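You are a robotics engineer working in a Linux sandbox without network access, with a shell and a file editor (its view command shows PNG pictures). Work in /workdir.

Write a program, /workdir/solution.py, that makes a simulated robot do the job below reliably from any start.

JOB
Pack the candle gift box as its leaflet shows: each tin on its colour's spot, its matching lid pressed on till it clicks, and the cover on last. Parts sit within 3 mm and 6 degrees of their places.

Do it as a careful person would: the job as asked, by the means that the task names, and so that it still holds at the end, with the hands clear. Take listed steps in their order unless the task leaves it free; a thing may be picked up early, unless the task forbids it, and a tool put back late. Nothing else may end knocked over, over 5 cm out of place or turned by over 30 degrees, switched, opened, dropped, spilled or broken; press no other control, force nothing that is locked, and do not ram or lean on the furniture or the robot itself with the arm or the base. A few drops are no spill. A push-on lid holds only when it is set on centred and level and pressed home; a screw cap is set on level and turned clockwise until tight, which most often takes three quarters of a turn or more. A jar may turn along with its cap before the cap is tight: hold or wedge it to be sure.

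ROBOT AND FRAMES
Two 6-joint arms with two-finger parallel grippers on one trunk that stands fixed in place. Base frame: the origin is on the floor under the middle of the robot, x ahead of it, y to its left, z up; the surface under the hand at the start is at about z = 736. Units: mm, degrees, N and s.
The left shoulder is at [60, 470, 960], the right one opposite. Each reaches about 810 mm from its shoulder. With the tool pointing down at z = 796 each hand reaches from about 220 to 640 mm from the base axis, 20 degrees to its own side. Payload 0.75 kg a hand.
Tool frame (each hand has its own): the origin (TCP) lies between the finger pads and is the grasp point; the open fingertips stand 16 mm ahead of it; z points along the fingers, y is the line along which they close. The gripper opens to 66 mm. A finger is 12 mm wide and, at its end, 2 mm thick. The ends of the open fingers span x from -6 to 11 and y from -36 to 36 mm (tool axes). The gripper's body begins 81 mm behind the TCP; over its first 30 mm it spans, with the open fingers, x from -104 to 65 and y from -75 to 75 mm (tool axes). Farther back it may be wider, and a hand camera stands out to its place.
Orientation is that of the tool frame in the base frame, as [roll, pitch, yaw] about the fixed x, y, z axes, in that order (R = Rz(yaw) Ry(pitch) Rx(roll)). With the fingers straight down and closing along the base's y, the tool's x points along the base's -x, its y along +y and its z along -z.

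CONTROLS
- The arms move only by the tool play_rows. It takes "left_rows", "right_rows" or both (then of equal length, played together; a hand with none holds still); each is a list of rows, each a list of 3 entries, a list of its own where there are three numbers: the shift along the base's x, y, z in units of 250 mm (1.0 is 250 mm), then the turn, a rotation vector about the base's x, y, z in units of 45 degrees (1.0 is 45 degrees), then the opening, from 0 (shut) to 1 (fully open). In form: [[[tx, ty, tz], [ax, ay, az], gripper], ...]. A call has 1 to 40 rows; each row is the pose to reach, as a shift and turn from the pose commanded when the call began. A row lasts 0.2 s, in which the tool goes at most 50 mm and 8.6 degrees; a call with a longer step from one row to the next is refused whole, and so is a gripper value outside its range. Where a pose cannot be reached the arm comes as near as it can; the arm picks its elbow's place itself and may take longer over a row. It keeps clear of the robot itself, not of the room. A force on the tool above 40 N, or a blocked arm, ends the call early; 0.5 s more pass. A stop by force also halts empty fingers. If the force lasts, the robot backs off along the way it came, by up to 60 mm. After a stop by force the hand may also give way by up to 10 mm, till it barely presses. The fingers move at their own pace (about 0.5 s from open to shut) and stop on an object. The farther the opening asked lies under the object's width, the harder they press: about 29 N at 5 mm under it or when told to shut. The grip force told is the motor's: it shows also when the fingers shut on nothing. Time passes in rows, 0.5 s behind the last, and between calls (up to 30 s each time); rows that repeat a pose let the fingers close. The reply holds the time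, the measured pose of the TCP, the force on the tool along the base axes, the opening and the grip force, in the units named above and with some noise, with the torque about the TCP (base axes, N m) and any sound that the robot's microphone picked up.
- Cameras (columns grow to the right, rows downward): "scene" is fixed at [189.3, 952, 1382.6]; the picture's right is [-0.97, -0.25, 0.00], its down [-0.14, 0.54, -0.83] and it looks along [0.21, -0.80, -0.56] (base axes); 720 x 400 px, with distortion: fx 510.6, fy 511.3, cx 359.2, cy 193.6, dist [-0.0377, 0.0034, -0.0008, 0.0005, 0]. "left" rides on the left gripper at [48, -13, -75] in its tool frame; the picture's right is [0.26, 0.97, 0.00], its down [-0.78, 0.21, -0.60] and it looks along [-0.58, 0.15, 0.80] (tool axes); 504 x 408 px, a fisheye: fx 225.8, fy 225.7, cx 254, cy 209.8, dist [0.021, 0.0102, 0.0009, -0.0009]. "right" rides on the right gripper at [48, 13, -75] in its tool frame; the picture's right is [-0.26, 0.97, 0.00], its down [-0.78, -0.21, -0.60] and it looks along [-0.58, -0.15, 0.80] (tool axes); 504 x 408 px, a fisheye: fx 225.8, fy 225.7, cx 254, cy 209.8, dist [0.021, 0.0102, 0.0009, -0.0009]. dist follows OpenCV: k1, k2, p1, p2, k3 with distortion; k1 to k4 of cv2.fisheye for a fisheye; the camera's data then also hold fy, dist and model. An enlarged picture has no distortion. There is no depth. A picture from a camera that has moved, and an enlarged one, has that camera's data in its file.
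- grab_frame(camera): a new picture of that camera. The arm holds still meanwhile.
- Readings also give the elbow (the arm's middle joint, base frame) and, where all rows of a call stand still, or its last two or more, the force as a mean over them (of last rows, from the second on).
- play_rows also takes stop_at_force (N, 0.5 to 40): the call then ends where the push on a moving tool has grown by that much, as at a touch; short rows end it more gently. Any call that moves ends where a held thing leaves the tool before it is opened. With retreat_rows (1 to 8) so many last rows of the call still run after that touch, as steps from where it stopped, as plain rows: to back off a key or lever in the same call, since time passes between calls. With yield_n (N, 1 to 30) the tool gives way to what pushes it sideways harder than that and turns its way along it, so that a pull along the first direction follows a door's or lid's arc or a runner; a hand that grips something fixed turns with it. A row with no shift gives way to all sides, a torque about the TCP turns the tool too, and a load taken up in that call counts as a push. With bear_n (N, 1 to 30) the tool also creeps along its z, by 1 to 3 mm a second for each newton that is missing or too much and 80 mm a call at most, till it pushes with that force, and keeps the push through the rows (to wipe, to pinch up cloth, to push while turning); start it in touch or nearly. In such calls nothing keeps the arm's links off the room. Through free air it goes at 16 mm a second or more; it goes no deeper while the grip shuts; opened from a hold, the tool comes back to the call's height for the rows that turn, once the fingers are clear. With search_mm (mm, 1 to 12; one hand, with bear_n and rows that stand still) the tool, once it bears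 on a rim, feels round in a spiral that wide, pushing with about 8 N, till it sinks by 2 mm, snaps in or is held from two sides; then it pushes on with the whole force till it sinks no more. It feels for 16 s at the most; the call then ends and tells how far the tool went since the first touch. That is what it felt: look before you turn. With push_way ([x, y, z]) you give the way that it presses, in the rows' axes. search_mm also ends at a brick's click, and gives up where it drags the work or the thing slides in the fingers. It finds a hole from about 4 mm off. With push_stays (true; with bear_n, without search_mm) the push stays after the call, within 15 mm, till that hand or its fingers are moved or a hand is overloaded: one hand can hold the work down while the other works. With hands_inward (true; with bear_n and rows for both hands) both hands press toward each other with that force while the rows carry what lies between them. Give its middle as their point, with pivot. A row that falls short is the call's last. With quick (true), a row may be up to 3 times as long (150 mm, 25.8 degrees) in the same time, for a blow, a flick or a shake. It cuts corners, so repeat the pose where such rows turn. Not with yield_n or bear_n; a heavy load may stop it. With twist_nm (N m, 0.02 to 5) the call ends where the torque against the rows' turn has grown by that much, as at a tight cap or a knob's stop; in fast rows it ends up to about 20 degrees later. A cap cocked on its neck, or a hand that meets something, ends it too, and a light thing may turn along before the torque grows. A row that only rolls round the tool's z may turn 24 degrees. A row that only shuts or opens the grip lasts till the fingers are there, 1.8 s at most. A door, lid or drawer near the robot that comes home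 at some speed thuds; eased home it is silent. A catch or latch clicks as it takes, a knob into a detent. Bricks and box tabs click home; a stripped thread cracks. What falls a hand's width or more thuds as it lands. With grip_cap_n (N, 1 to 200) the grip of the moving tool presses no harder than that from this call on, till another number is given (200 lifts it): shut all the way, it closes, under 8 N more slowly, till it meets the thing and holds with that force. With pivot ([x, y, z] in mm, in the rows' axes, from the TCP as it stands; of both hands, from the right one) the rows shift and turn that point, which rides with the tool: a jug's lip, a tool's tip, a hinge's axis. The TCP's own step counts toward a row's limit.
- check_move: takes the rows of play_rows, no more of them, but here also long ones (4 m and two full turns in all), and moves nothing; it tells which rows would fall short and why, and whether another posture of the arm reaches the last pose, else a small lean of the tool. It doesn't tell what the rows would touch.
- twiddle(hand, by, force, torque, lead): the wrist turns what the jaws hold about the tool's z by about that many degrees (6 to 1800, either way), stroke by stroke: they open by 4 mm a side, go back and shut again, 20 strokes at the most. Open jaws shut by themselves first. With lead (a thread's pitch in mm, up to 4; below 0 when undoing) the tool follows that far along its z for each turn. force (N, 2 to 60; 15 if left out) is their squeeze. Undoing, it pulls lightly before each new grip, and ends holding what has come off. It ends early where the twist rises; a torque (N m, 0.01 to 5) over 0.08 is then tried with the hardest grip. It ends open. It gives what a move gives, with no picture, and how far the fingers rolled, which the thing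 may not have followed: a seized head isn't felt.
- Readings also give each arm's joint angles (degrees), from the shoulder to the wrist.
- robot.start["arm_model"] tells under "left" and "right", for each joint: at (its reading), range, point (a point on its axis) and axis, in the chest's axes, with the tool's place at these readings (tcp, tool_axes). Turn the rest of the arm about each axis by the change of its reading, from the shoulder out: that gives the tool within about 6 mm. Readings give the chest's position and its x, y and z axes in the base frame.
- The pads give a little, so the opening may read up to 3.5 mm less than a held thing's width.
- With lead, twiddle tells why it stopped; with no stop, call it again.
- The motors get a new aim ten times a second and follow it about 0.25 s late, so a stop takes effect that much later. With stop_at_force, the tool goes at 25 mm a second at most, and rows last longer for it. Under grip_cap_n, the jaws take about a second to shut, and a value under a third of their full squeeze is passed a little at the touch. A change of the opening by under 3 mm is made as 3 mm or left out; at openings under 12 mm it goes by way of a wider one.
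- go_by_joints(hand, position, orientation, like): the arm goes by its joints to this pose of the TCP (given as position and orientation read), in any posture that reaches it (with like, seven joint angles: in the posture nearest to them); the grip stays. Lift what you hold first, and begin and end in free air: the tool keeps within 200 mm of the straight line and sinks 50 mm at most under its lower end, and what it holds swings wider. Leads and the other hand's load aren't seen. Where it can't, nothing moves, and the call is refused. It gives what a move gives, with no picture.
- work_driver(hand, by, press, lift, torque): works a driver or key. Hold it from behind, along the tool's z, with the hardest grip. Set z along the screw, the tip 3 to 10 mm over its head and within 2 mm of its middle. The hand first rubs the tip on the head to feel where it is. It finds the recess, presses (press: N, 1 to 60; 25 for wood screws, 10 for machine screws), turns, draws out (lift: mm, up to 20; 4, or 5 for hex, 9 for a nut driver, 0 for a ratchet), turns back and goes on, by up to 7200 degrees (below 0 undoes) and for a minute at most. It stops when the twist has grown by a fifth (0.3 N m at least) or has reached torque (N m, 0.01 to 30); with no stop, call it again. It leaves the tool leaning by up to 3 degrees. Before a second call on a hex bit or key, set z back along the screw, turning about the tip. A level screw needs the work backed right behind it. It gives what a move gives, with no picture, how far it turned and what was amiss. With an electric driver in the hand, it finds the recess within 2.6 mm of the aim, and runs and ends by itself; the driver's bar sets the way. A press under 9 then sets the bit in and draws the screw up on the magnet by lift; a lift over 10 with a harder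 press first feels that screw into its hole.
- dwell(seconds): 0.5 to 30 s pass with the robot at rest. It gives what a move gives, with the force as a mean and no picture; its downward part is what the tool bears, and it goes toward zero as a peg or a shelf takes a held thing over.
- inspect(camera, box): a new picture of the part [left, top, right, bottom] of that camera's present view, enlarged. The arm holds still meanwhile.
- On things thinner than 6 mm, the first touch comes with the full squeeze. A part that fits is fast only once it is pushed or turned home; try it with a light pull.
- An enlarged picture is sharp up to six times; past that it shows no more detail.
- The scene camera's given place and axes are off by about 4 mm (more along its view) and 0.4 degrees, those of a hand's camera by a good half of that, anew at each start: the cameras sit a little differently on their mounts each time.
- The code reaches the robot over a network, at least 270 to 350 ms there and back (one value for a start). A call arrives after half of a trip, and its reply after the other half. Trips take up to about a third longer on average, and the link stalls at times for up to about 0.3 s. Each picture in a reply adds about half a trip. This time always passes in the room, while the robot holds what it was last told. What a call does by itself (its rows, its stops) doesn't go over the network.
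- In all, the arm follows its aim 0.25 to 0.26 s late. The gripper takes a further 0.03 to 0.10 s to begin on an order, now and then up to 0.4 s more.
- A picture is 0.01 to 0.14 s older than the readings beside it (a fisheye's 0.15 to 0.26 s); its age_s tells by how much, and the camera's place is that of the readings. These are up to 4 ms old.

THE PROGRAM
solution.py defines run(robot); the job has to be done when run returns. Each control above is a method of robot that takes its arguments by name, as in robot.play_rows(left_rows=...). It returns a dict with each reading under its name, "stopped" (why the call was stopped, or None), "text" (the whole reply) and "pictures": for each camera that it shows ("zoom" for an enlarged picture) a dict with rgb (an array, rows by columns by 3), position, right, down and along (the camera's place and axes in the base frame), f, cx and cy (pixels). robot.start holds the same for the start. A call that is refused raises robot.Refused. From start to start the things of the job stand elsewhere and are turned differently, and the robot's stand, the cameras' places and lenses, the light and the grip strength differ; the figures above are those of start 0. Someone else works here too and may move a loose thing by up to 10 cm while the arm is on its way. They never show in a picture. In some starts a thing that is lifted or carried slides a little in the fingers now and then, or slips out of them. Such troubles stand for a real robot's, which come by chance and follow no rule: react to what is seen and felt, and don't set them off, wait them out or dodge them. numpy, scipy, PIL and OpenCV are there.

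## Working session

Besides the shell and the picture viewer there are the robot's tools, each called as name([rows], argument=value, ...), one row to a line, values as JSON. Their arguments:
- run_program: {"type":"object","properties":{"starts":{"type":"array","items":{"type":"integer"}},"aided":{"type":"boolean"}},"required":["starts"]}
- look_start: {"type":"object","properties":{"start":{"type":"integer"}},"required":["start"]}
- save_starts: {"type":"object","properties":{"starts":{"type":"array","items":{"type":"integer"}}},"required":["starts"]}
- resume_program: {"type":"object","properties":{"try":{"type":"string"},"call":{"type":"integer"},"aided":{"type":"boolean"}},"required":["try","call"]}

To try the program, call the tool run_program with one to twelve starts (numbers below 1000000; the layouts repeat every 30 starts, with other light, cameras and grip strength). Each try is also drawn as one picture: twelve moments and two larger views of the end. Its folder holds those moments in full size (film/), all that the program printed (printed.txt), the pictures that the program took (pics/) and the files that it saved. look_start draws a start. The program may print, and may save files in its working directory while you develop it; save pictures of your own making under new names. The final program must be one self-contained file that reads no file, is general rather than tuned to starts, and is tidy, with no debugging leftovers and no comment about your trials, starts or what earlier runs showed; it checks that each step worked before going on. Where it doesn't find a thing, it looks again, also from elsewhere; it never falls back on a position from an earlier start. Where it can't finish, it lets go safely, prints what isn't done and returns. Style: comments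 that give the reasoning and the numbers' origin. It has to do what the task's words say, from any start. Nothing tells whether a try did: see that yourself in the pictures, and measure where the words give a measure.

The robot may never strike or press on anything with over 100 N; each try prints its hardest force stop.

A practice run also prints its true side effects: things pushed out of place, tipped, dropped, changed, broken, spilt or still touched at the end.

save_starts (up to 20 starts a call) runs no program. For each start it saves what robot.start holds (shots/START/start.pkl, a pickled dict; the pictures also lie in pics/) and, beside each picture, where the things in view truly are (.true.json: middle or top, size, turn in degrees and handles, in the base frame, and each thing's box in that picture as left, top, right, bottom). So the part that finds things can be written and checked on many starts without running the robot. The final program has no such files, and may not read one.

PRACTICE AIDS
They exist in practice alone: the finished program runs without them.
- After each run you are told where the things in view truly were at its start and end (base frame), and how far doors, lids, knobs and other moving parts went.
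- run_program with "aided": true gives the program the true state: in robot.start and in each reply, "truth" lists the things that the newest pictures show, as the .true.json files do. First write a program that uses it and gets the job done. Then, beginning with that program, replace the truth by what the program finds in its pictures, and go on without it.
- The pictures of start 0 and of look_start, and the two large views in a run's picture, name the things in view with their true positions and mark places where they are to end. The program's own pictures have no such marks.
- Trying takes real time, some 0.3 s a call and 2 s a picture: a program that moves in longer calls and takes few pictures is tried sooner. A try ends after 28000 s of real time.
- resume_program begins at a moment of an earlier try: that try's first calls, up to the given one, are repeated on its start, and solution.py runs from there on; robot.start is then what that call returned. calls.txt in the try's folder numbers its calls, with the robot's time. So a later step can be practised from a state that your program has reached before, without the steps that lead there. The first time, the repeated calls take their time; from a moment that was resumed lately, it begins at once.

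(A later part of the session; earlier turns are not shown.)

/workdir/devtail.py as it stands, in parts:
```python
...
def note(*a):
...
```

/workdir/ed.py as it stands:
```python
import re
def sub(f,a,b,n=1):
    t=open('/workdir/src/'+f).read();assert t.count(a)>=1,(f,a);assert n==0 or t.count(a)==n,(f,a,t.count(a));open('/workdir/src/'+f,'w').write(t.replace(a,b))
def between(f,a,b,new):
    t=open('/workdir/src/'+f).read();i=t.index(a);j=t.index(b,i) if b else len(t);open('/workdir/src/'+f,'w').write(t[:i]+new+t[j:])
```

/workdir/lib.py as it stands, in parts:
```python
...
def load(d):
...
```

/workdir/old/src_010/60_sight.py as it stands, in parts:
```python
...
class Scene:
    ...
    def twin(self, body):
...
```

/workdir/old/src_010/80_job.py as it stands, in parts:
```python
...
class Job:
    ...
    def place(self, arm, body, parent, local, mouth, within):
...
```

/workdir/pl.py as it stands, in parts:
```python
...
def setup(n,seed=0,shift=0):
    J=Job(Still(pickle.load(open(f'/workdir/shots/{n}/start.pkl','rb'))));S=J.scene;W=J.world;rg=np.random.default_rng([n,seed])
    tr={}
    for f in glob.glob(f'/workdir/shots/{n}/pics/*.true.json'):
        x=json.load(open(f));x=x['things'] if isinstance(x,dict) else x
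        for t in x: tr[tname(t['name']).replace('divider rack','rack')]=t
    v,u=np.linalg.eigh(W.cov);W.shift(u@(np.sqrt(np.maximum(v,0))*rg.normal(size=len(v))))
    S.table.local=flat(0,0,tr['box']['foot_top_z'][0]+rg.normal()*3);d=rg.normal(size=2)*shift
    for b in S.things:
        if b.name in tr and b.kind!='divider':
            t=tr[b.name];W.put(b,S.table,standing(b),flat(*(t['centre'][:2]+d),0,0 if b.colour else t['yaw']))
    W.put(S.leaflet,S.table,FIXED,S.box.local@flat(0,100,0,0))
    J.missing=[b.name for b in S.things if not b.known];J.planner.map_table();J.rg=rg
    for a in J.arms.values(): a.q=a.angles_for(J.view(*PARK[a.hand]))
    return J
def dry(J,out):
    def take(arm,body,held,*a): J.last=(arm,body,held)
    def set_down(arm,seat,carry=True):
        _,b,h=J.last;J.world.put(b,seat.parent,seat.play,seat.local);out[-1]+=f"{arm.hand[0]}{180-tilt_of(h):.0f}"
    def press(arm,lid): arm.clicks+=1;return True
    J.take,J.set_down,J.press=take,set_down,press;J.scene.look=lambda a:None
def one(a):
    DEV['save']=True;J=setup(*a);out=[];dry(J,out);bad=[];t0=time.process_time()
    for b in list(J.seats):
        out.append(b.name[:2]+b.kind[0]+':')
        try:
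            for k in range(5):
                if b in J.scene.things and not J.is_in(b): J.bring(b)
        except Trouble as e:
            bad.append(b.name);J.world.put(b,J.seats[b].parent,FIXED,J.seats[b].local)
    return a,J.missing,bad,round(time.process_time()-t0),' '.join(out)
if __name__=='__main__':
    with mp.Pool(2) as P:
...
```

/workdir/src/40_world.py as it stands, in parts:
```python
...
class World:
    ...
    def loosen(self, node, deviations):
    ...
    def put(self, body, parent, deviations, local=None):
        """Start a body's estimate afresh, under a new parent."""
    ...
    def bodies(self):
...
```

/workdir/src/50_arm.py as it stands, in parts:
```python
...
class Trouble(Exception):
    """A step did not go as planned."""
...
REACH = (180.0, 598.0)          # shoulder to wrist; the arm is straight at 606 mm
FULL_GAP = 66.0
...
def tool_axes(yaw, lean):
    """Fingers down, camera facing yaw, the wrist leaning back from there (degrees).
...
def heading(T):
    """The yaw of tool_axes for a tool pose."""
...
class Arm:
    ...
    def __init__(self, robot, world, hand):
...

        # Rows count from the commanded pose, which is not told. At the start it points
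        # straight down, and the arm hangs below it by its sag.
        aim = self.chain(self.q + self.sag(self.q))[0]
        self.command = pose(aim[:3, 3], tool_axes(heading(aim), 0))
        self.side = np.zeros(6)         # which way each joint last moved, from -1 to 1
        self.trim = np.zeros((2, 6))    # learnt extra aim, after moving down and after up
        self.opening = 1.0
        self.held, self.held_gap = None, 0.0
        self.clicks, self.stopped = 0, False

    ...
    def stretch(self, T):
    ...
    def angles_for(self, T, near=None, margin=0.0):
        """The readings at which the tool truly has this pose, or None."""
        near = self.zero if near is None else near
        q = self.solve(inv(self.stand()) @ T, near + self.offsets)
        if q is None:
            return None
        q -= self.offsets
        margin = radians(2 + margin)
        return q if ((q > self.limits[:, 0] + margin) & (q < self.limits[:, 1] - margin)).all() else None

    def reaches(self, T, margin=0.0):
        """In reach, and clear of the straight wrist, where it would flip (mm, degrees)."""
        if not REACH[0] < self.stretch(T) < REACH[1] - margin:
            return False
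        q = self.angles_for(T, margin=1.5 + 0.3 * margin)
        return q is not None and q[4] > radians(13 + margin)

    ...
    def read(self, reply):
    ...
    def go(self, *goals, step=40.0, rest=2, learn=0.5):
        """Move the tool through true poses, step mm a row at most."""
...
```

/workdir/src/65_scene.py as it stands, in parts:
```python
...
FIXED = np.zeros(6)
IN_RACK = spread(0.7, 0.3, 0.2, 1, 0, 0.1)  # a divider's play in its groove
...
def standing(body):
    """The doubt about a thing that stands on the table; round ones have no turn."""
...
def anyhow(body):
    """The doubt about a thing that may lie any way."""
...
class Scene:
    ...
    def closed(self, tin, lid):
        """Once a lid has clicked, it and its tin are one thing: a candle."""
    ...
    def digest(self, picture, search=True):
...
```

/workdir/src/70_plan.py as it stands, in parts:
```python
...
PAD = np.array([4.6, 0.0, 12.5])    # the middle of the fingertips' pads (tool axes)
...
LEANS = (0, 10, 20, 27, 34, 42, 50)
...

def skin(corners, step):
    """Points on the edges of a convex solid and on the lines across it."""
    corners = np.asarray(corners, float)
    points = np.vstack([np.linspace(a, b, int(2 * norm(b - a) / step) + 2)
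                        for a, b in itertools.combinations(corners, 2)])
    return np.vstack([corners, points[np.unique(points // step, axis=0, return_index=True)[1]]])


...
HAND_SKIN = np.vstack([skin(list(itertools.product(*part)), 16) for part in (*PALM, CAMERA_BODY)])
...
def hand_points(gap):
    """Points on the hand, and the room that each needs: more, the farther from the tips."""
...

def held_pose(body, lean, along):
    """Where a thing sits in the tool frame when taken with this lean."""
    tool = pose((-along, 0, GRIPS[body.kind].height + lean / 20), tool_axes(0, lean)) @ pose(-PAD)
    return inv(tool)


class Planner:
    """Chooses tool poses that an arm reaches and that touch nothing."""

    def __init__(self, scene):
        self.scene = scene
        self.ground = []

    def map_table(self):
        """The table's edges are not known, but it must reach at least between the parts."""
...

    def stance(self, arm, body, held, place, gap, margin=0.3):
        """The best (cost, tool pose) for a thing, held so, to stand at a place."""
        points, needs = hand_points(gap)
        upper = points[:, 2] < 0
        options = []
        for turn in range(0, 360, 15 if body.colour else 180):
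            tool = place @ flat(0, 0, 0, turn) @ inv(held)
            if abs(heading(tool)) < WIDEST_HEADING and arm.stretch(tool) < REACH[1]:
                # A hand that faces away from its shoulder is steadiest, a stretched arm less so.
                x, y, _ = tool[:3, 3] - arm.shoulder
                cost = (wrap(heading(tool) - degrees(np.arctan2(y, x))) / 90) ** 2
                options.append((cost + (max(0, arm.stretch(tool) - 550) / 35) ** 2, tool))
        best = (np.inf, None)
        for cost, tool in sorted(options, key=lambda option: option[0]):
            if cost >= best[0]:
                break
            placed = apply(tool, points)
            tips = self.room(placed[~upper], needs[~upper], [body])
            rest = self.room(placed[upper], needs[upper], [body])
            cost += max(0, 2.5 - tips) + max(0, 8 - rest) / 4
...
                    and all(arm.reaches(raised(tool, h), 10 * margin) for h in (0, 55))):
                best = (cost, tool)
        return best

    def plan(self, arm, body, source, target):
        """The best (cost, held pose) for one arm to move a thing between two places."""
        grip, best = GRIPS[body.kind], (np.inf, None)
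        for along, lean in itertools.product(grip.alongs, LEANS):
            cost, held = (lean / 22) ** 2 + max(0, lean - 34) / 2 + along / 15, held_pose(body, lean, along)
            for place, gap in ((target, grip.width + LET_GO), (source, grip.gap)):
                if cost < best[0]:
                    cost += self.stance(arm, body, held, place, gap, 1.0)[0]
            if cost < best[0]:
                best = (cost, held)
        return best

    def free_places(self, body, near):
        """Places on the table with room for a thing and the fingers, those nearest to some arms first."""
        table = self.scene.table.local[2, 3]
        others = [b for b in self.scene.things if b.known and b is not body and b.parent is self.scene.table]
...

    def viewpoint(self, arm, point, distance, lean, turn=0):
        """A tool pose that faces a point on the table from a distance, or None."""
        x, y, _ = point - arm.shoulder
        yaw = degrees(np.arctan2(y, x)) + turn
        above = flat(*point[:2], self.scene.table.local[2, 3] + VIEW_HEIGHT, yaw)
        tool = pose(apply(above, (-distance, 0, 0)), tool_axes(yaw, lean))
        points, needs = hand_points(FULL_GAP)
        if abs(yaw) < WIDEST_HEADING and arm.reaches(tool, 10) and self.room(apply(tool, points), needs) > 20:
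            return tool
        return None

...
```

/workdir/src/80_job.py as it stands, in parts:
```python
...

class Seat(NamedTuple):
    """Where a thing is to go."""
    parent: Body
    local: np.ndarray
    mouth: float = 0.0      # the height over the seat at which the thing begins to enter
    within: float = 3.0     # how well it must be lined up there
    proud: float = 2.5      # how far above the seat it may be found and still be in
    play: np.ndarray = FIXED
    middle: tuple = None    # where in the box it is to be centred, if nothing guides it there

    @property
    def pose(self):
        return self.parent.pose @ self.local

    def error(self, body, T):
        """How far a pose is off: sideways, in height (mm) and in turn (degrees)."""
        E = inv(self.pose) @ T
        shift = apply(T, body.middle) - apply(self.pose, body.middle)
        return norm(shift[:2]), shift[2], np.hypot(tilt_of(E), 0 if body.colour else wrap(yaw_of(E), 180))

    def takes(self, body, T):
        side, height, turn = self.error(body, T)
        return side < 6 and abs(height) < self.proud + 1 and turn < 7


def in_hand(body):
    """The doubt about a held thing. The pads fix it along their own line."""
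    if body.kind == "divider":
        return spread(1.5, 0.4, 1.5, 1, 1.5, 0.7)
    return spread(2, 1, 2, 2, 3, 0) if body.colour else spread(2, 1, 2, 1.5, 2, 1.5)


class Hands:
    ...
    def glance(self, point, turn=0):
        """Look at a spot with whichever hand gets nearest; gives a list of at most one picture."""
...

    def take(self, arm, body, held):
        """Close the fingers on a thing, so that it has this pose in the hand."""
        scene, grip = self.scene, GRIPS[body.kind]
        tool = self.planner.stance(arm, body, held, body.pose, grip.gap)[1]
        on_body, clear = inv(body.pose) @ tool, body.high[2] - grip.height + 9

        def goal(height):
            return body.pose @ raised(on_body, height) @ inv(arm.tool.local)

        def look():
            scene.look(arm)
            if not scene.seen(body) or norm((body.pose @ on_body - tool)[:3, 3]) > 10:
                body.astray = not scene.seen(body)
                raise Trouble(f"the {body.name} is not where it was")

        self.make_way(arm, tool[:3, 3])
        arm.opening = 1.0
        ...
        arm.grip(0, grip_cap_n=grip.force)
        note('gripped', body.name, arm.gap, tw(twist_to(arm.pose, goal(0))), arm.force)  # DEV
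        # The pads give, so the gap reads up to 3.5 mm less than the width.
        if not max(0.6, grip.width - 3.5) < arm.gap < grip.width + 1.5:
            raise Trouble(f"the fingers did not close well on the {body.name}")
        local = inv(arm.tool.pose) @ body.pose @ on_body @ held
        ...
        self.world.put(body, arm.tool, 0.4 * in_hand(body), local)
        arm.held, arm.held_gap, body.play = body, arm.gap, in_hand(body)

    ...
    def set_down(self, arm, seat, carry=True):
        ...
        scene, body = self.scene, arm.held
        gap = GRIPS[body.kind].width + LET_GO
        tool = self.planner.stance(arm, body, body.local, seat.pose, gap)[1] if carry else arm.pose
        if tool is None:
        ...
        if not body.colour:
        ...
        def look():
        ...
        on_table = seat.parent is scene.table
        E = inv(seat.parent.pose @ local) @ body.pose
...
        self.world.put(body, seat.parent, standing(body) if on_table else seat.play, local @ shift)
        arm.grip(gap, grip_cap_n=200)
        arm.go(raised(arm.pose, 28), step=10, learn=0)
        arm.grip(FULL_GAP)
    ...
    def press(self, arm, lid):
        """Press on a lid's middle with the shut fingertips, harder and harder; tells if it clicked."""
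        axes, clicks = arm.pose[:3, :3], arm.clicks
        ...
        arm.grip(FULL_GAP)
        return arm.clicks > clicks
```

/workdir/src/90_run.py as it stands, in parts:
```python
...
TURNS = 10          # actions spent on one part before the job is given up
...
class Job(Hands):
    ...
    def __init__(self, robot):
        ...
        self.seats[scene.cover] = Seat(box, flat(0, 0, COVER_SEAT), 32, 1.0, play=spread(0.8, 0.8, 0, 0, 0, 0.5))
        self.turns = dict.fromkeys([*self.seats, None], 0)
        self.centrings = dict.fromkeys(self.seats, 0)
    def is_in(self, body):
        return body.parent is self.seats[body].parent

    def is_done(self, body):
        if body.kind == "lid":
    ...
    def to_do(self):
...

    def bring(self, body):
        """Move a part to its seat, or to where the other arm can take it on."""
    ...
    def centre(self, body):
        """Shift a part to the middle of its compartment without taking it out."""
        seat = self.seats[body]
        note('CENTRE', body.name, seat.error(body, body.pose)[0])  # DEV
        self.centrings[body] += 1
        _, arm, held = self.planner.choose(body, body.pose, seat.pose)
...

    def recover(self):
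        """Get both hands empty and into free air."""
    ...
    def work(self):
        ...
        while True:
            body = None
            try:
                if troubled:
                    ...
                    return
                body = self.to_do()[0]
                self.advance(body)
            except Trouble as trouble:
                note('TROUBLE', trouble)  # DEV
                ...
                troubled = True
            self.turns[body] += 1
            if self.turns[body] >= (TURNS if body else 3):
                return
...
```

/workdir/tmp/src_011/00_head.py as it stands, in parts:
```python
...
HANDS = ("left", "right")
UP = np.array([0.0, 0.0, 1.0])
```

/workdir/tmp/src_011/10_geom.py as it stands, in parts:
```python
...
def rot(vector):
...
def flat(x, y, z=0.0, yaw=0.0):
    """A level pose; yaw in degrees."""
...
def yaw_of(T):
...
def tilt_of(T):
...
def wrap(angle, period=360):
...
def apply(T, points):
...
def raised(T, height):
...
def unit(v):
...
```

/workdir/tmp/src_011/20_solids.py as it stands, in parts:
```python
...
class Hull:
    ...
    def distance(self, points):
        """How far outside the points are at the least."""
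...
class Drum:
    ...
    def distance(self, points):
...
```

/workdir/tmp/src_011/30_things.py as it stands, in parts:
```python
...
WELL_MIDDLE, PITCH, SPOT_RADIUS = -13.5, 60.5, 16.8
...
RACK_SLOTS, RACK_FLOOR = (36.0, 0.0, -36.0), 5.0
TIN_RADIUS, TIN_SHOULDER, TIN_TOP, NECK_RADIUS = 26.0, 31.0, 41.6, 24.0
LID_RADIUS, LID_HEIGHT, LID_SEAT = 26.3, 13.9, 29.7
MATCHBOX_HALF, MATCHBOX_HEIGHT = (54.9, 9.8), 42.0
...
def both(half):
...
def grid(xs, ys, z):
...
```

```bash
cd /workdir && python - <<'E'
from ed import *
sub('50_arm.py','radians(13 + margin)','radians(8 + 0.4 * margin)')
t=open('src/80_job.py').read();i=t.index('class Seat');j=t.index('def in_hand');seat=t[i:j];open('src/80_job.py','w').write(t[:i]+t[j:])
between('70_plan.py','LEANS =','def skin','''LEANS = (0, 10, 20, 27, 34, 40, 45, 50, 55, 60)
WIDEST_HEADING = 125                # degrees either way; keeps the last joint off its stop
LET_GO = 7.0                        # mm that the fingers open beyond a thing's width


class Grip(NamedTuple):
    height: float       # of the pads on the thing
    width: float        # of the thing there
    gap: float          # of the fingers while they come down on it
    force: float = 200  # N; 200 is the full squeeze
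    along: float = 0    # how far from the thing's middle
    roll: float = 0     # of the fingers round its length
    rise: float = 0.05  # mm higher for each degree of lean, as a corner of the tip dips

    def held(self, lean):
        """Where the thing sits in the tool frame when taken with this lean."""
        axes = rot((radians(self.roll), 0, 0)) @ tool_axes(0, lean)
        return pose(PAD) @ inv(pose((-self.along, 0, self.height + self.rise * lean), axes))


# Each is taken so high that the fingertips stay above the box's rim when it is in:
# a tin by its neck, the cover by the knot of its bow. The hollow matchbox gets a light grip.
GRIPS = {
    "divider": [Grip(21.5, 3.0, 24, along=along) for along in (0, 20, 44)],
    "tin": [Grip(37.2, 2 * NECK_RADIUS, FULL_GAP)],
    "lid": [Grip(8.0, 2 * LID_RADIUS, FULL_GAP)],
    "candle": [Grip(LID_SEAT + 8.0, 2 * LID_RADIUS, 60)],
    "matchbox": [Grip(36.0, 2 * MATCHBOX_HALF[1], 38, 12, along) for along in (0, 20)],
    "cover": [Grip(42.0, 20.0, 42)],
}
# A thing that has fallen over is taken round its middle, from any side.
SIDE_GRIPS = {
    "tin": [Grip(22.0, 2 * TIN_RADIUS, FULL_GAP, rise=0)],
    "lid": [Grip(LID_HEIGHT / 2, 2 * LID_RADIUS, FULL_GAP, rise=0)],
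    "matchbox": [Grip(MATCHBOX_HEIGHT / 2, width, width + 20, 12, roll=roll, rise=0) for roll, width in
                 ((0, 2 * MATCHBOX_HALF[1]), (90, MATCHBOX_HEIGHT), (-90, MATCHBOX_HEIGHT))],
}


'''+seat+'''class Move(NamedTuple):
    """One handling of a thing; without a seat, just a way to hold it."""
    cost: float = np.inf
    arm: Arm = None
    grip: Grip = None
    held: np.ndarray = None
    seat: Seat = None


''')
between('70_plan.py','def held_pose','class Planner','')
between('70_plan.py','    def stance(','    def viewpoint','''    def stance(self, arm, body, held, place, gap, margin=0.3):
        """The best (cost, tool pose) for a thing, held so, to be at a place.

        Plans are made with the full margin of 1, so that they survive small changes.
        """
        points, needs = hand_points(gap)
        upper = points[:, 2] < 0
        # A round thing may be held from any side; the first is where the fingers close level.
        turns = degrees(np.arctan2(place[2, 1], place[2, 0] + 1e-6)) + np.arange(0, 360, 15)
        options = []
        for turn in turns if body.colour else (0, 180):
            tool = place @ flat(0, 0, 0, turn) @ inv(held)
            lean = 180 - tilt_of(tool)
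            if abs(heading(tool)) < WIDEST_HEADING and arm.stretch(tool) < REACH[1] and lean < 66:
                # An upright hand that faces away from its shoulder is steadiest, a stretched arm least.
                x, y, _ = tool[:3, 3] - arm.shoulder
                cost = ((wrap(heading(tool) - degrees(np.arctan2(y, x))) / 90) ** 2 + (6 * tool[2, 1]) ** 2
                        + (lean / 31) ** 2 + max(0, lean - 34) / 4 + (max(0, arm.stretch(tool) - 550) / 35) ** 2)
                options.append((cost, tool))
        best = (np.inf, None)
        for cost, tool in sorted(options, key=lambda option: option[0]):
            if cost < best[0] and abs(tool[2, 1]) < 0.55:
                placed = apply(tool, points)
                tips, rest = (self.room(placed[part], needs[part], [body]) for part in (~upper, upper))
                cost += max(0, 2.5 - tips) + max(0, 8 - rest) / 4
                if (cost < best[0] and min(tips, rest - 2) > 3 * margin - 4
                        and all(arm.reaches(raised(tool, h), 10 * margin) for h in (0, 55))):
                    best = (cost, tool)
        return best

    def holds(self, body, place, grips=None, leans=LEANS, taking=True):
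        """All ways to hold a thing at a place, the best first."""
        found = []
        for grip, lean in itertools.product(grips or GRIPS[body.kind], leans):
            held, gap = grip.held(lean), grip.gap if taking else grip.width + LET_GO
            if min(solid.distance(apply(inv(held), HAND_SKIN)).min() for solid in body.solids) > 6:
                found += [Move(grip.along / 15 + self.stance(arm, body, held, place, gap, 1)[0], arm, grip, held)
                          for arm in self.scene.arms.values()]
        return sorted((hold for hold in found if hold.cost < np.inf), key=lambda hold: hold.cost)

    def join(self, body, holds, seat):
        """The best move that one of these holds also allows at a seat."""
        best = Move()
        for hold in holds:
            if hold.cost < best.cost:
                gap = hold.grip.gap if seat.parent is self.scene.table else hold.grip.width + LET_GO
                cost = hold.cost + self.stance(hold.arm, body, hold.held, seat.pose, gap, 1)[0]
                if cost < best.cost:
                    best = hold._replace(cost=cost, seat=seat)
        return best

    def free_seats(self, body, near):
        """Seats on the table with room for a thing and the fingers, those nearest to some arms first."""
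        table = self.scene.table
        others = [b for b in self.scene.things if b.known and b is not body and b.parent is table]
        (x, y, _), yaw = body.high, yaw_of(body.pose)
        spine = apply(flat(0, 0, table.local[2, 3], yaw), grid(np.linspace(y - x, x - y, 5), [0], 7))
        points = (np.pad(self.ground, ((0, 0), (0, 1)))[:, None] + spine).reshape(-1, 3)
        room = np.min([(b.solids[0] if b.colour and tilt_of(b.pose) < 5 else b.bounds).distance(
            apply(inv(b.pose), points)) for b in others], 0).reshape(-1, 5).min(1)
        cells = self.ground[room > (y + 10 if body.colour else 1.4 * y + 10)]
        while len(cells):
            cell = cells[np.max([norm(cells - arm.shoulder[:2], axis=1) for arm in near], 0).argmin()]
            yield Seat(table, flat(*cell, 0, yaw))
            cells = cells[norm(cells - cell, axis=1) > 25]

    def deliver(self, body, seat, stops):
        """The move that takes a thing to its seat, or to a stop from where it can be taken on."""
        holds = self.holds(body, body.pose)
        best = self.join(body, holds, seat)
        # Passing a thing on is a second handling, so it must be well worth it.
        if holds and best.cost > 6:
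            onward = self.holds(body, seat.pose, taking=False)
            for tried, stop in enumerate(stops):
                if tried >= (10 if best.cost < 20 else 60):
                    break
                move = self.join(body, holds, stop)
                if move.cost + 2 < best.cost:
                    move = move._replace(cost=move.cost + 2 + self.join(body, onward, stop).cost)
                    best = min(best, move, key=lambda each: each.cost)
        return best

    def righting(self, body, place, moves, spots=None):
        """The first of so many moves that stand a fallen thing up.

        One move swings the hand from leaning one way to leaning the other, which tips the
        thing by a quarter turn. It may first have to be laid so that this is enough, and
        before that be brought, as it lies, to where the hand has room to lean.
        """
        holds = self.holds(body, place, SIDE_GRIPS[body.kind], range(-180, 180, 5 if moves == 1 else 10))
        near = [arm for arm in self.scene.arms.values() if holds and arm is holds[0].arm]
        rests = {1: [np.eye(3)], 2: [rot((0, a, 0)) for a in both(np.pi / 2)], 3: [resting(place)]}[moves]
        for spot in holds and (spots or itertools.islice(self.free_seats(body, near), 0, 60, 3)):
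            for rest, yaw in itertools.product(rests, [0] if moves == 1 and body.colour else range(0, 360, 45)):
                T = flat(0, 0, 0, yaw) @ pose(matrix=rest) @ pose(-body.middle)
                seat = spot._replace(local=pose((*spot.local[:2, 3], -apply(T, body.corners)[:, 2].min())) @ T)
                move = self.join(body, holds, seat)
                if move.arm and (moves == 1 or self.righting(body, seat.pose, moves - 1, [spot]).arm):
                    return move
        return Move()

''')
sub('70_plan.py','''class Planner:''','''def resting(T):
    """The nearest orientation in which one of a thing's axes is plumb."""
    axis = T[:3, np.abs(T[2, :3]).argmax()]
    turn = np.cross(axis * np.sign(axis[2]), UP)
    return rot(unit(turn) * np.arcsin(norm(turn))) @ T[:3, :3]


class Planner:''')
# hands
sub('80_job.py','''    def take(self, arm, body, held):
        """Close the fingers on a thing, so that it has this pose in the hand."""
        scene, grip = self.scene, GRIPS[body.kind]
        tool = self.planner.stance(arm, body, held, body.pose, grip.gap)[1]
        on_body, clear = inv(body.pose) @ tool, body.high[2] - grip.height + 9

        def goal(height):
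            return body.pose @ raised(on_body, height) @ inv(arm.tool.local)
''','''    def take(self, body, move):
        """Close the fingers on a thing, so that it has the planned pose in the hand."""
        scene, (_, arm, grip, held, _) = self.scene, move
        tool = self.planner.stance(arm, body, held, body.pose, grip.gap, 1)[1]
        on_body = inv(body.pose) @ tool
        clear = min(apply(body.pose, body.corners)[:, 2].max() - apply(tool, PAD)[2], 20) + 9
        # The fingers come down on either side of the thing, also if it is tilted.
        way = unit(UP - tool[2, 1] * tool[:3, 1])

        def goal(height):
            return pose(way * height) @ body.pose @ on_body @ inv(arm.tool.local)
''')
sub('80_job.py','arm.held, arm.held_gap, body.play = body, arm.gap, in_hand(body)','arm.held, arm.held_gap, arm.held_width, body.play = body, arm.gap, grip.width, in_hand(body)')
sub('50_arm.py','self.held, self.held_gap = None, 0.0','self.held, self.held_gap, self.held_width = None, 0.0, 0.0')
sub('80_job.py','gap = GRIPS[body.kind].width + LET_GO','gap = arm.held_width + LET_GO')
sub('80_job.py','''        E = inv(seat.parent.pose @ local) @ body.pose
        shift = flat(*E[:2, 3]) if on_table or seat.middle else np.eye(4)
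        self.world.put(body, seat.parent, standing(body) if on_table else seat.play, local @ shift)
''','''        off = apply(inv(seat.parent.pose) @ body.pose, body.middle) - apply(local, body.middle)
        shift = flat(*off[:2]) if on_table or seat.middle else np.eye(4)
        play = seat.play if not on_table else standing(body) if tilt_of(local) < 1 else anyhow(body)
        self.world.put(body, seat.parent, play, shift @ local)
''')
sub('80_job.py','arm.go(raised(arm.pose, 28), step=10, learn=0)','arm.go(raised(arm.pose, 28 if tilt_of(local) < 1 else 45), step=10, learn=0)')
between('90_run.py','    def bring(','    def recover','''    def plan(self, body):
        """The next move for a part that is not in its seat."""
        planner = self.planner
        if tilt_of(body.pose) < 30:
            # A divider stands only in a slot, so it is passed on by the slot of its twin.
            stops = planner.free_seats(body, self.arms.values()) if body.kind != "divider" else [
                self.seats[d] for d in self.scene.dividers if d.solids is body.solids and not self.is_in(d)]
            move = planner.deliver(body, self.seats[body], stops)
            if move.arm or not self.is_askew(body):
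                return move
        rightings = (planner.righting(body, body.pose, n) for n in (1, 2, 3) if body.kind in SIDE_GRIPS)
        return next((move for move in rightings if move.arm), Move())

    def choose(self, bodies):
        """Tins may go in in any order, and so may lids: one that is hard to get at waits,
        since the others may be in its way. One that has fallen is cleared away first."""
        best = (bodies[0], Move())
        for body in sorted(bodies, key=lambda b: not self.is_askew(b)):
            move = self.plan(body)
            note('PLAN', body.name, move.cost, move.arm and (move.arm.hand, round(180 - tilt_of(move.held)), move.seat.parent.name, move.seat.pose[:2, 3], round(tilt_of(move.seat.pose))))  # DEV
            if move.cost < (np.inf if self.is_askew(body) else 16):
                return body, move
            if move.cost < best[1].cost:
                best = (body, move)
        return best

    def bring(self, body, move):
        if not move.arm:
            body.astray = True
            raise Trouble(f"no arm can bring the {body.name} to its place")
        note('MOVE', body.name)  # DEV
        self.take(body, move)
        self.set_down(move.arm, move.seat)
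        if body.kind == "lid" and self.is_in(body):
            self.close(move.arm, body)

    def close(self, arm, lid):
        """Press a lid home. The click counts, even if the move then goes wrong."""
        tin, clicks = lid.parent, arm.clicks
        try:
            self.press(arm, lid)
        finally:
            if arm.clicks > clicks:
                self.scene.closed(tin, lid)
        self.world.loosen(tin, tin.play)
        self.scene.look(arm)
        note('closed', self.scene.report.get(tin), np.array(self.seats[tin].error(tin, tin.pose)))  # DEV
        if arm.clicks == clicks:
            raise Trouble(f"the {lid.name} did not click")

    def centre(self, body):
        """Shift a part to the middle of its compartment without taking it out."""
        seat = self.seats[body]._replace(mouth=0, within=0.8)
        note('CENTRE', body.name, seat.error(body, body.pose)[0])  # DEV
        self.centrings[body] += 1
        move = self.planner.deliver(body, seat, [])
        if not move.arm:
            raise Trouble(f"no hand gets at the {body.name}")
        self.take(body, move)
        self.set_down(move.arm, seat, carry=False)

    def contents_in_order(self):
        """The last chance to see the contents, before the cover hides them."""
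        for turn in (25, -25):
            self.glance(self.scene.box.pose[:3, 3], turn)
        return self.to_do() == [self.scene.cover] and not any(b.astray for b in self.scene.things)

    def advance(self):
        """Do one action toward the first step that is not done."""
        self.current = body = self.to_do()[0]
        if self.is_in(body) and body.kind != "lid":
            self.centre(body)
        elif body is not self.scene.cover or self.is_askew(body) or self.contents_in_order():
            rest = [b for b in self.to_do()[1:] if b.colour and b.kind == body.kind and not self.is_in(b)]
            self.current, move = self.choose([body] + rest)
            self.bring(self.current, move)

    def spare_seat(self, arm):
        """Somewhere to put a held thing aside, the way up that it is held."""
        scene, body = self.scene, arm.held
        if body.kind == "divider":
            return Seat(scene.rack, flat(0, RACK_SLOTS[scene.dividers.index(body)], RACK_FLOOR), 9, 0.8, play=IN_RACK)
        for seat in self.planner.free_seats(body, self.arms.values()):
            if tilt_of(body.pose) > 45:
                seat = laid(body, seat, resting(body.pose))
            if self.planner.stance(arm, body, body.local, seat.pose, FULL_GAP, 1.0)[1] is not None:
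                return seat
        raise Trouble(f"there is no room for the {body.name}")

''')
sub('70_plan.py','''                T = flat(0, 0, 0, yaw) @ pose(matrix=rest) @ pose(-body.middle)
                seat = spot._replace(local=pose((*spot.local[:2, 3], -apply(T, body.corners)[:, 2].min())) @ T)
''','''                seat = laid(body, spot, rot(UP * radians(yaw)) @ rest)
''')
sub('70_plan.py','''class Planner:''','''def laid(body, spot, axes):
    """The seat of a thing that lies on a spot of the table with these axes."""
    T = pose(matrix=axes) @ pose(-body.middle)
    return spot._replace(local=pose((*spot.local[:2, 3], -apply(T, body.corners)[:, 2].min())) @ T)


class Planner:''')
sub('90_run.py','''            body = None
            try:''','''            self.current = None
            try:''')
sub('90_run.py','''                body = self.to_do()[0]
                self.advance(body)
''','''                self.advance()
''')
sub('90_run.py','''            self.turns[body] += 1
            if self.turns[body] >= (TURNS if body else 3):''','''            self.turns[self.current] += 1
            if self.turns[self.current] >= (TURNS if self.current else 4):''')
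sub('90_run.py','''        self.turns = dict''','''        self.current = None     # the part that is being worked on
        self.turns = dict''')
sub('90_run.py','''        return body.parent is self.seats[body].parent
''','''        seat = self.seats[body]
        return body.parent is seat.parent and seat.error(body, body.pose)[0] < PITCH / 2
''')
t=open('pl.py').read()
t=t.replace("    v,u=np.linalg.eigh","""    f=f'/workdir/tmp/lay{n}.pkl'
    if not os.path.exists(f):
        for h,a in J.arms.items(): S.digest(S.take(a,J.robot.start['pictures'][h]))
        kn=[b for b in S.lids.values() if b.known and b.name in tr];e=np.mean([tr[b.name]['centre'][:2]-b.pose[:2,3] for b in kn],0)
        pickle.dump({b.name:dict(centre=b.pose[:2,3]+e) for b in S.lids.values() if b.known},open(f,'wb'));return setup(n,seed,shift)
    tr={**pickle.load(open(f,'rb')),**tr};l=tr['long divider'];tr['rack']=dict(centre=apply(flat(*l['centre'],l['yaw']),(0,-36,0)),yaw=l['yaw'])
    v,u=np.linalg.eigh""")
t=t[:t.index('def dry')]+'''def dry(J,out):
    def take(body,move): J.last=(body,move.held)
    def set_down(arm,seat,carry=True):
        b,h=J.last;J.world.put(b,seat.parent,seat.play,seat.local);out.append(f"{b.name[:2]+b.kind[0]}:{arm.hand[0]}{180-tilt_of(h):.0f}")
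    def press(arm,lid): arm.clicks+=1
    J.take,J.set_down,J.press=take,set_down,press;J.scene.look=lambda a:None;J.contents_in_order=lambda:True
def one(a):
    DEV['save']=True;J=setup(*a);out=[];dry(J,out);bad=[];t0=time.process_time()
    while J.to_do() and len(out)<40:
        try: J.advance()
        except Trouble as e:
            b=J.current;bad.append(b.name);J.world.put(b,J.seats[b].parent,FIXED,J.seats[b].local)
            if b.kind=='lid': J.scene.closed(b.parent,b)
    return a,J.missing,bad,round(time.process_time()-t0),len(out),' '.join(o for o in out if int(o[5:])>34 or 'd:' in o and a[0]==17)
'''+t[t.index("if __name__"):].replace('else 5]','else 6]')
open('pl.py','w').write(t)
E
sed -i 's/        return arm.clicks > clicks$//; s/, harder and harder; tells if it clicked./, harder and harder till it clicks./' src/80_job.py; time python pl.py '[(n,0,5) for n in range(20)]' v
```

```text
multiprocessing.pool.RemoteTraceback: 
"""
Traceback (most recent call last):
  File "/workdir/pl.py", line 37, in one
    try: J.advance()
         ~~~~~~~~~^^
  File "/workdir/src/90_run.py", line 132, in advance
    self.current, move = self.choose([body] + rest)
                         ~~~~~~~~~~~^^^^^^^^^^^^^^^
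  File "/workdir/src/90_run.py", line 75, in choose
    for body in sorted(bodies, key=lambda b: not self.is_askew(b)):
                ~~~~~~^^^^^^^^^^^^^^^^^^^^^^^^^^^^^^^^^^^^^^^^^^^^
  File "/workdir/src/90_run.py", line 75, in <lambda>
    for body in sorted(bodies, key=lambda b: not self.is_askew(b)):
                                                 ^^^^^^^^^^^^^
AttributeError: 'Job' object has no attribute 'is_askew'
"""

The above exception was the direct cause of the following exception:

Traceback (most recent call last):
  File "/workdir/pl.py", line 44, in <module>
    for r in P.imap(one,eval(sys.argv[1])):
             ~~~~~~^^^^^^^^^^^^^^^^^^^^^^^
AttributeError: 'Job' object has no attribute 'is_askew'

real	0m3.445s
user	0m5.855s
sys	0m0.278s
```

```bash
cd /workdir && python - <<'E'
from ed import *
sub('90_run.py','''    def is_done(self, body):''','''    def is_askew(self, body):
        """Neither in a seat nor standing on the table."""
        return body.parent is self.scene.table and (tilt_of(body.local) > 1 or body.local[2, 3] > 1)

    def is_done(self, body):''')
E
time python pl.py '[(n,0,5) for n in range(20)]' v 2>&1 | tail -22
```

```text
(0, 0, 5) ['blue lid'] [] 9 24 
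(1, 0, 5) [] [] 9 22 
(2, 0, 5) [] [] 10 22 
(3, 0, 5) ['blue lid'] [] 9 24 
(4, 0, 5) [] [] 9 21 put:r40
(5, 0, 5) [] [] 10 23 
(6, 0, 5) [] [] 11 23 yet:r45
(7, 0, 5) [] ['yellow tin'] 9 21 
(8, 0, 5) [] [] 8 20 ort:l40 put:r40
(9, 0, 5) [] [] 9 22 
(10, 0, 5) [] [] 9 23 
(11, 0, 5) ['blue lid'] [] 11 24 yet:r50
(12, 0, 5) [] [] 10 23 
(13, 0, 5) ['blue lid'] [] 10 25 
(14, 0, 5) [] [] 8 21 
(15, 0, 5) [] [] 7 19 ort:r40
(16, 0, 5) [] [] 10 22 yet:r50
(17, 0, 5) [] ['first short divider', 'second short divider', 'pink lid', 'cover'] 12 16 lod:l34 yet:r45 pit:l40 put:l40
(18, 0, 5) [] [] 10 23 
(19, 0, 5) [] [] 10 23 
real	2m2.613s
user	3m56.480s
sys	0m0.691s
```

```bash
cd /workdir && cat > why.py <<'E'
from pl import *
def why(J,b,place,leans,hands=HANDS,grips=None):
    P=J.planner
    for h in hands:
      a=J.arms[h]
      for g in grips or GRIPS[b.kind]:
        o=[]
        for lean in leans:
            ts=[place@flat(0,0,0,t)@inv(g.held(lean)) for t in (range(0,360,15) if b.colour else (0,180))];T=min(ts,key=a.stretch)
            if a.stretch(T)>606: o.append(f'{lean}:{a.stretch(T):.0f}');continue
            q=a.angles_for(T,margin=-30);p,n=hand_points(g.width+7);u=p[:,2]<0;pp=apply(T,p)
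            o.append(f"{lean}:{a.stretch(T):.0f} q{None if q is None else degrees(q[[1,2,4]]).round().astype(int).tolist()} rm{P.room(pp[~u],n[~u],[b]):.0f},{P.room(pp[u],n[u],[b]):.0f}")
        print(b.name,h,g.along,' | '.join(o))
if __name__=='__main__':
    J=setup(7,0,5);S=J.scene;b=S.tins['yellow'];why(J,b,b.pose,(40,45,50,55,60),['right'])
    J=setup(17,0,0);S=J.scene;d=S.dividers[1];why(J,d,d.pose,(20,27,34,40),['left']);why(J,d,J.seats[S.dividers[2]].pose,(20,27,34,40,45))
    b=S.cover;why(J,b,b.pose,(34,40,45,50),['left']);why(J,b,J.seats[b].pose,(27,34,40,45,50))
    for t in S.tins.values(): J.world.put(t,S.box,FIXED,J.seats[t].local)
    b=S.lids['pink'];why(J,b,b.pose,(27,34,40,45,50),['right']);why(J,b,J.seats[b].pose,(27,34,40,45,50))
E
python why.py
```

```text
yellow tin right 0 40:608 | 45:594 q[70, 33, 30] rm29,0 | 50:582 q[67, 43, 19] rm30,-5 | 55:572 q[65, 49, 9] rm30,-6 | 60:563 q[64, 54, 0] rm30,-8
first short divider left 0 20:434 q[36, 100, 43] rm11,12 | 27:424 q[35, 103, 42] rm11,12 | 34:415 q[36, 106, 42] rm11,11 | 40:408 q[37, 107, 45] rm11,6
first short divider left 20 20:426 q[34, 103, 42] rm11,12 | 27:416 q[34, 105, 42] rm11,12 | 34:408 q[35, 107, 43] rm11,11 | 40:402 q[36, 109, 46] rm11,9
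first short divider left 44 20:416 q[33, 105, 42] rm11,12 | 27:407 q[33, 107, 42] rm11,12 | 34:400 q[34, 109, 44] rm11,11 | 40:396 q[36, 110, 47] rm11,9
first short divider left 0 20:621 | 27:608 | 34:596 q[71, 32, 64] rm18,6 | 40:588 q[69, 40, 59] rm18,1 | 45:582 q[68, 44, 57] rm18,0
first short divider left 20 20:610 | 27:597 q[71, 31, 68] rm18,10 | 34:586 q[67, 41, 61] rm18,6 | 40:578 q[66, 46, 58] rm18,-4 | 45:573 q[65, 50, 56] rm18,-13
first short divider left 44 20:597 q[70, 31, 72] rm0,2 | 27:586 q[65, 42, 64] rm-0,0 | 34:575 q[63, 48, 59] rm-1,-1 | 40:568 q[62, 53, 57] rm-1,-2 | 45:563 q[62, 55, 56] rm-1,-3
first short divider right 0 20:654 | 27:636 | 34:619 | 40:606 | 45:597 q[73, 31, 48] rm18,0
first short divider right 20 20:639 | 27:621 | 34:604 q[76, 19, 61] rm18,6 | 40:592 q[69, 36, 50] rm18,-4 | 45:583 q[67, 43, 45] rm18,-13
first short divider right 44 20:621 | 27:603 q[74, 22, 65] rm-0,0 | 34:587 q[66, 40, 52] rm-1,-1 | 40:575 q[64, 48, 46] rm-1,-2 | 45:566 q[62, 53, 42] rm-1,-3
cover left 0 34:539 q[53, 66, 60] rm38,37 | 40:535 q[54, 68, 60] rm38,42 | 45:532 q[55, 69, 61] rm38,46 | 50:530 q[56, 70, 63] rm39,38
cover left 0 27:625 | 34:608 | 40:595 q[69, 33, 55] rm35,23 | 45:585 q[66, 42, 49] rm35,19 | 50:577 q[65, 47, 45] rm35,15
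cover right 0 27:638 | 34:628 | 40:621 | 45:616 | 50:611
pink lid right 0 27:423 q[36, 103, 14] rm4,15 | 34:401 q[36, 109, 4] rm4,14 | 40:385 q[36, 113, -10] rm4,7 | 45:372 q[36, 116, -18] rm4,-1 | 50:362 q[37, 118, -26] rm5,-10
pink lid left 0 27:613 | 34:590 q[67, 38, 44] rm4,4 | 40:572 q[62, 50, 31] rm5,3 | 45:559 q[60, 57, 21] rm5,2 | 50:547 q[59, 63, 12] rm5,-6
pink lid right 0 27:624 | 34:601 q[72, 25, 49] rm2,4 | 40:583 q[64, 43, 33] rm1,2 | 45:570 q[61, 51, 22] rm0,1 | 50:558 q[60, 57, 13] rm-0,-6
```

```bash
cd /workdir && python - <<'E'
from ed import *
sub('50_arm.py','margin = radians(2 + margin)','margin = radians(0.3 + margin)')
sub('50_arm.py','margin=1.5 + 0.3 * margin','margin=0.5 + 0.35 * margin')
sub('70_plan.py','gap, margin=0.3):','gap, margins=(1, 0.5)):')
sub('70_plan.py','Plans are made with the full margin of 1, so that they survive small changes.','The margin in room and reach lets a plan survive small changes; less than 1 costs extra.')
sub('70_plan.py','''                if (cost < best[0] and min(tips, rest - 2) > 3 * margin - 4
                        and all(arm.reaches(raised(tool, h), 10 * margin) for h in (0, 55))):
                    best = (cost, tool)
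''','''                for margin in margins:
                    if (cost + 10 * (1 - margin) < best[0] and min(tips, rest - 2) > 3 * margin - 4
                            and all(arm.reaches(raised(tool, h), 10 * margin) for h in (0, 55))):
                        best = (cost + 10 * (1 - margin), tool)
''')
sub('70_plan.py','gap, 1)[0]','gap)[0]',2)
sub('80_job.py','grip.gap, 1)[1]','grip.gap)[1]')
sub('80_job.py','seat.pose, gap)[1]','seat.pose, gap, (1, 0.5, 0.1))[1]')
sub('90_run.py','FULL_GAP, 1.0)[1]','FULL_GAP)[1]')
E
time python pl.py '[(n,s,7) for n in (17,7,6,11,16) for s in range(6 if n==17 else 3)]' v 2>&1 | tail -22
```

```text
(17, 0, 7) [] ['first short divider'] 10 18 lod:l34 sed:l27 yet:r45 pit:r40 put:l40 pil:r40 coc:l50
(17, 1, 7) [] ['first short divider'] 10 21 lod:l34 sed:l27 yet:r40 coc:l40
(17, 2, 7) [] ['first short divider'] 12 21 lod:l27 sed:l34 yet:r45 pit:l40 pil:l40 coc:l45
(17, 3, 7) [] ['first short divider'] 10 21 lod:l34 sed:l34 yet:r45 coc:l40
(17, 4, 7) [] ['first short divider'] 11 20 lod:l34 sed:l34 yet:r40 pil:l40 coc:l45
(17, 5, 7) [] ['first short divider'] 15 20 lod:l27 sed:l34 grt:r40 pit:l40 put:l40 yet:r50 pil:l40 coc:l50
(7, 0, 7) [] [] 21 23 yet:r50
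(7, 1, 7) [] [] 25 23 yet:r50
(7, 2, 7) [] [] 20 23 yet:r55
(6, 0, 7) [] [] 12 23 yet:r45
(6, 1, 7) [] [] 12 23 yet:r40
(6, 2, 7) [] [] 11 22 yet:r45
(11, 0, 7) ['blue lid'] [] 10 24 yet:r45
(11, 1, 7) ['blue lid'] [] 10 24 yet:r40
(11, 2, 7) ['blue lid'] [] 12 25 yet:r45
(16, 0, 7) [] [] 11 22 yet:r50
(16, 1, 7) [] [] 10 21 yet:r40
(16, 2, 7) [] [] 10 21 yet:r40
real	1m57.374s
user	3m51.679s
sys	0m0.104s
```

```bash
cd /workdir && python - <<'E'
from why import *
J=setup(17,0,0);S=J.scene;d=S.dividers[1]
G=[Grip(h,3,24,along=a) for h in (21.5,23) for a in (28,33,38,44,50)]
why(J,d,J.seats[S.dividers[2]].pose,(34,37,40,45),['right'],G)
why(J,d,J.seats[S.dividers[1]].pose,(40,45,50,55,60),['left'],G[3:5])
E
```

```text
first short divider right 28 34:599 q[72, 29, 56] rm14,5 | 37:592 q[69, 36, 52] rm13,1 | 40:586 q[67, 41, 48] rm13,-4 | 45:577 q[65, 47, 44] rm13,-13
first short divider right 33 34:595 q[70, 33, 55] rm9,3 | 37:589 q[67, 39, 51] rm8,1 | 40:583 q[66, 43, 47] rm8,-4 | 45:574 q[64, 49, 43] rm8,-8
first short divider right 38 34:591 q[68, 36, 54] rm4,1 | 37:585 q[66, 41, 50] rm3,1 | 40:579 q[65, 46, 47] rm3,-4 | 45:570 q[63, 51, 43] rm3,-5
first short divider right 44 34:587 q[66, 40, 52] rm-1,-1 | 37:581 q[65, 44, 49] rm-1,-2 | 40:575 q[64, 48, 46] rm-1,-2 | 45:566 q[62, 53, 42] rm-1,-3
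first short divider right 50 34:583 q[65, 43, 51] rm-3,0 | 37:577 q[63, 47, 48] rm-2,0 | 40:571 q[62, 51, 45] rm-2,1 | 45:562 q[61, 55, 42] rm-2,-1
first short divider right 28 34:598 q[71, 29, 57] rm14,7 | 37:592 q[69, 36, 52] rm13,2 | 40:586 q[67, 41, 48] rm13,-3 | 45:577 q[65, 47, 44] rm13,-11
first short divider right 33 34:595 q[69, 33, 55] rm9,4 | 37:589 q[67, 39, 51] rm8,2 | 40:583 q[66, 43, 47] rm8,-3 | 45:574 q[64, 49, 43] rm8,-8
first short divider right 38 34:591 q[68, 37, 54] rm4,2 | 37:585 q[66, 42, 50] rm3,2 | 40:579 q[65, 46, 47] rm3,-3 | 45:570 q[63, 51, 43] rm3,-5
first short divider right 44 34:587 q[66, 40, 52] rm-1,-0 | 37:581 q[65, 44, 49] rm-1,-1 | 40:575 q[63, 48, 46] rm-1,-1 | 45:566 q[62, 53, 43] rm-1,-2
first short divider right 50 34:583 q[65, 43, 51] rm-3,0 | 37:577 q[63, 47, 48] rm-2,0 | 40:571 q[62, 51, 45] rm-2,1 | 45:562 q[61, 55, 42] rm-2,1
first short divider left 44 40:623 | 45:619 | 50:615 | 55:613 | 60:611
first short divider left 50 40:621 | 45:616 | 50:613 | 55:611 | 60:609
```

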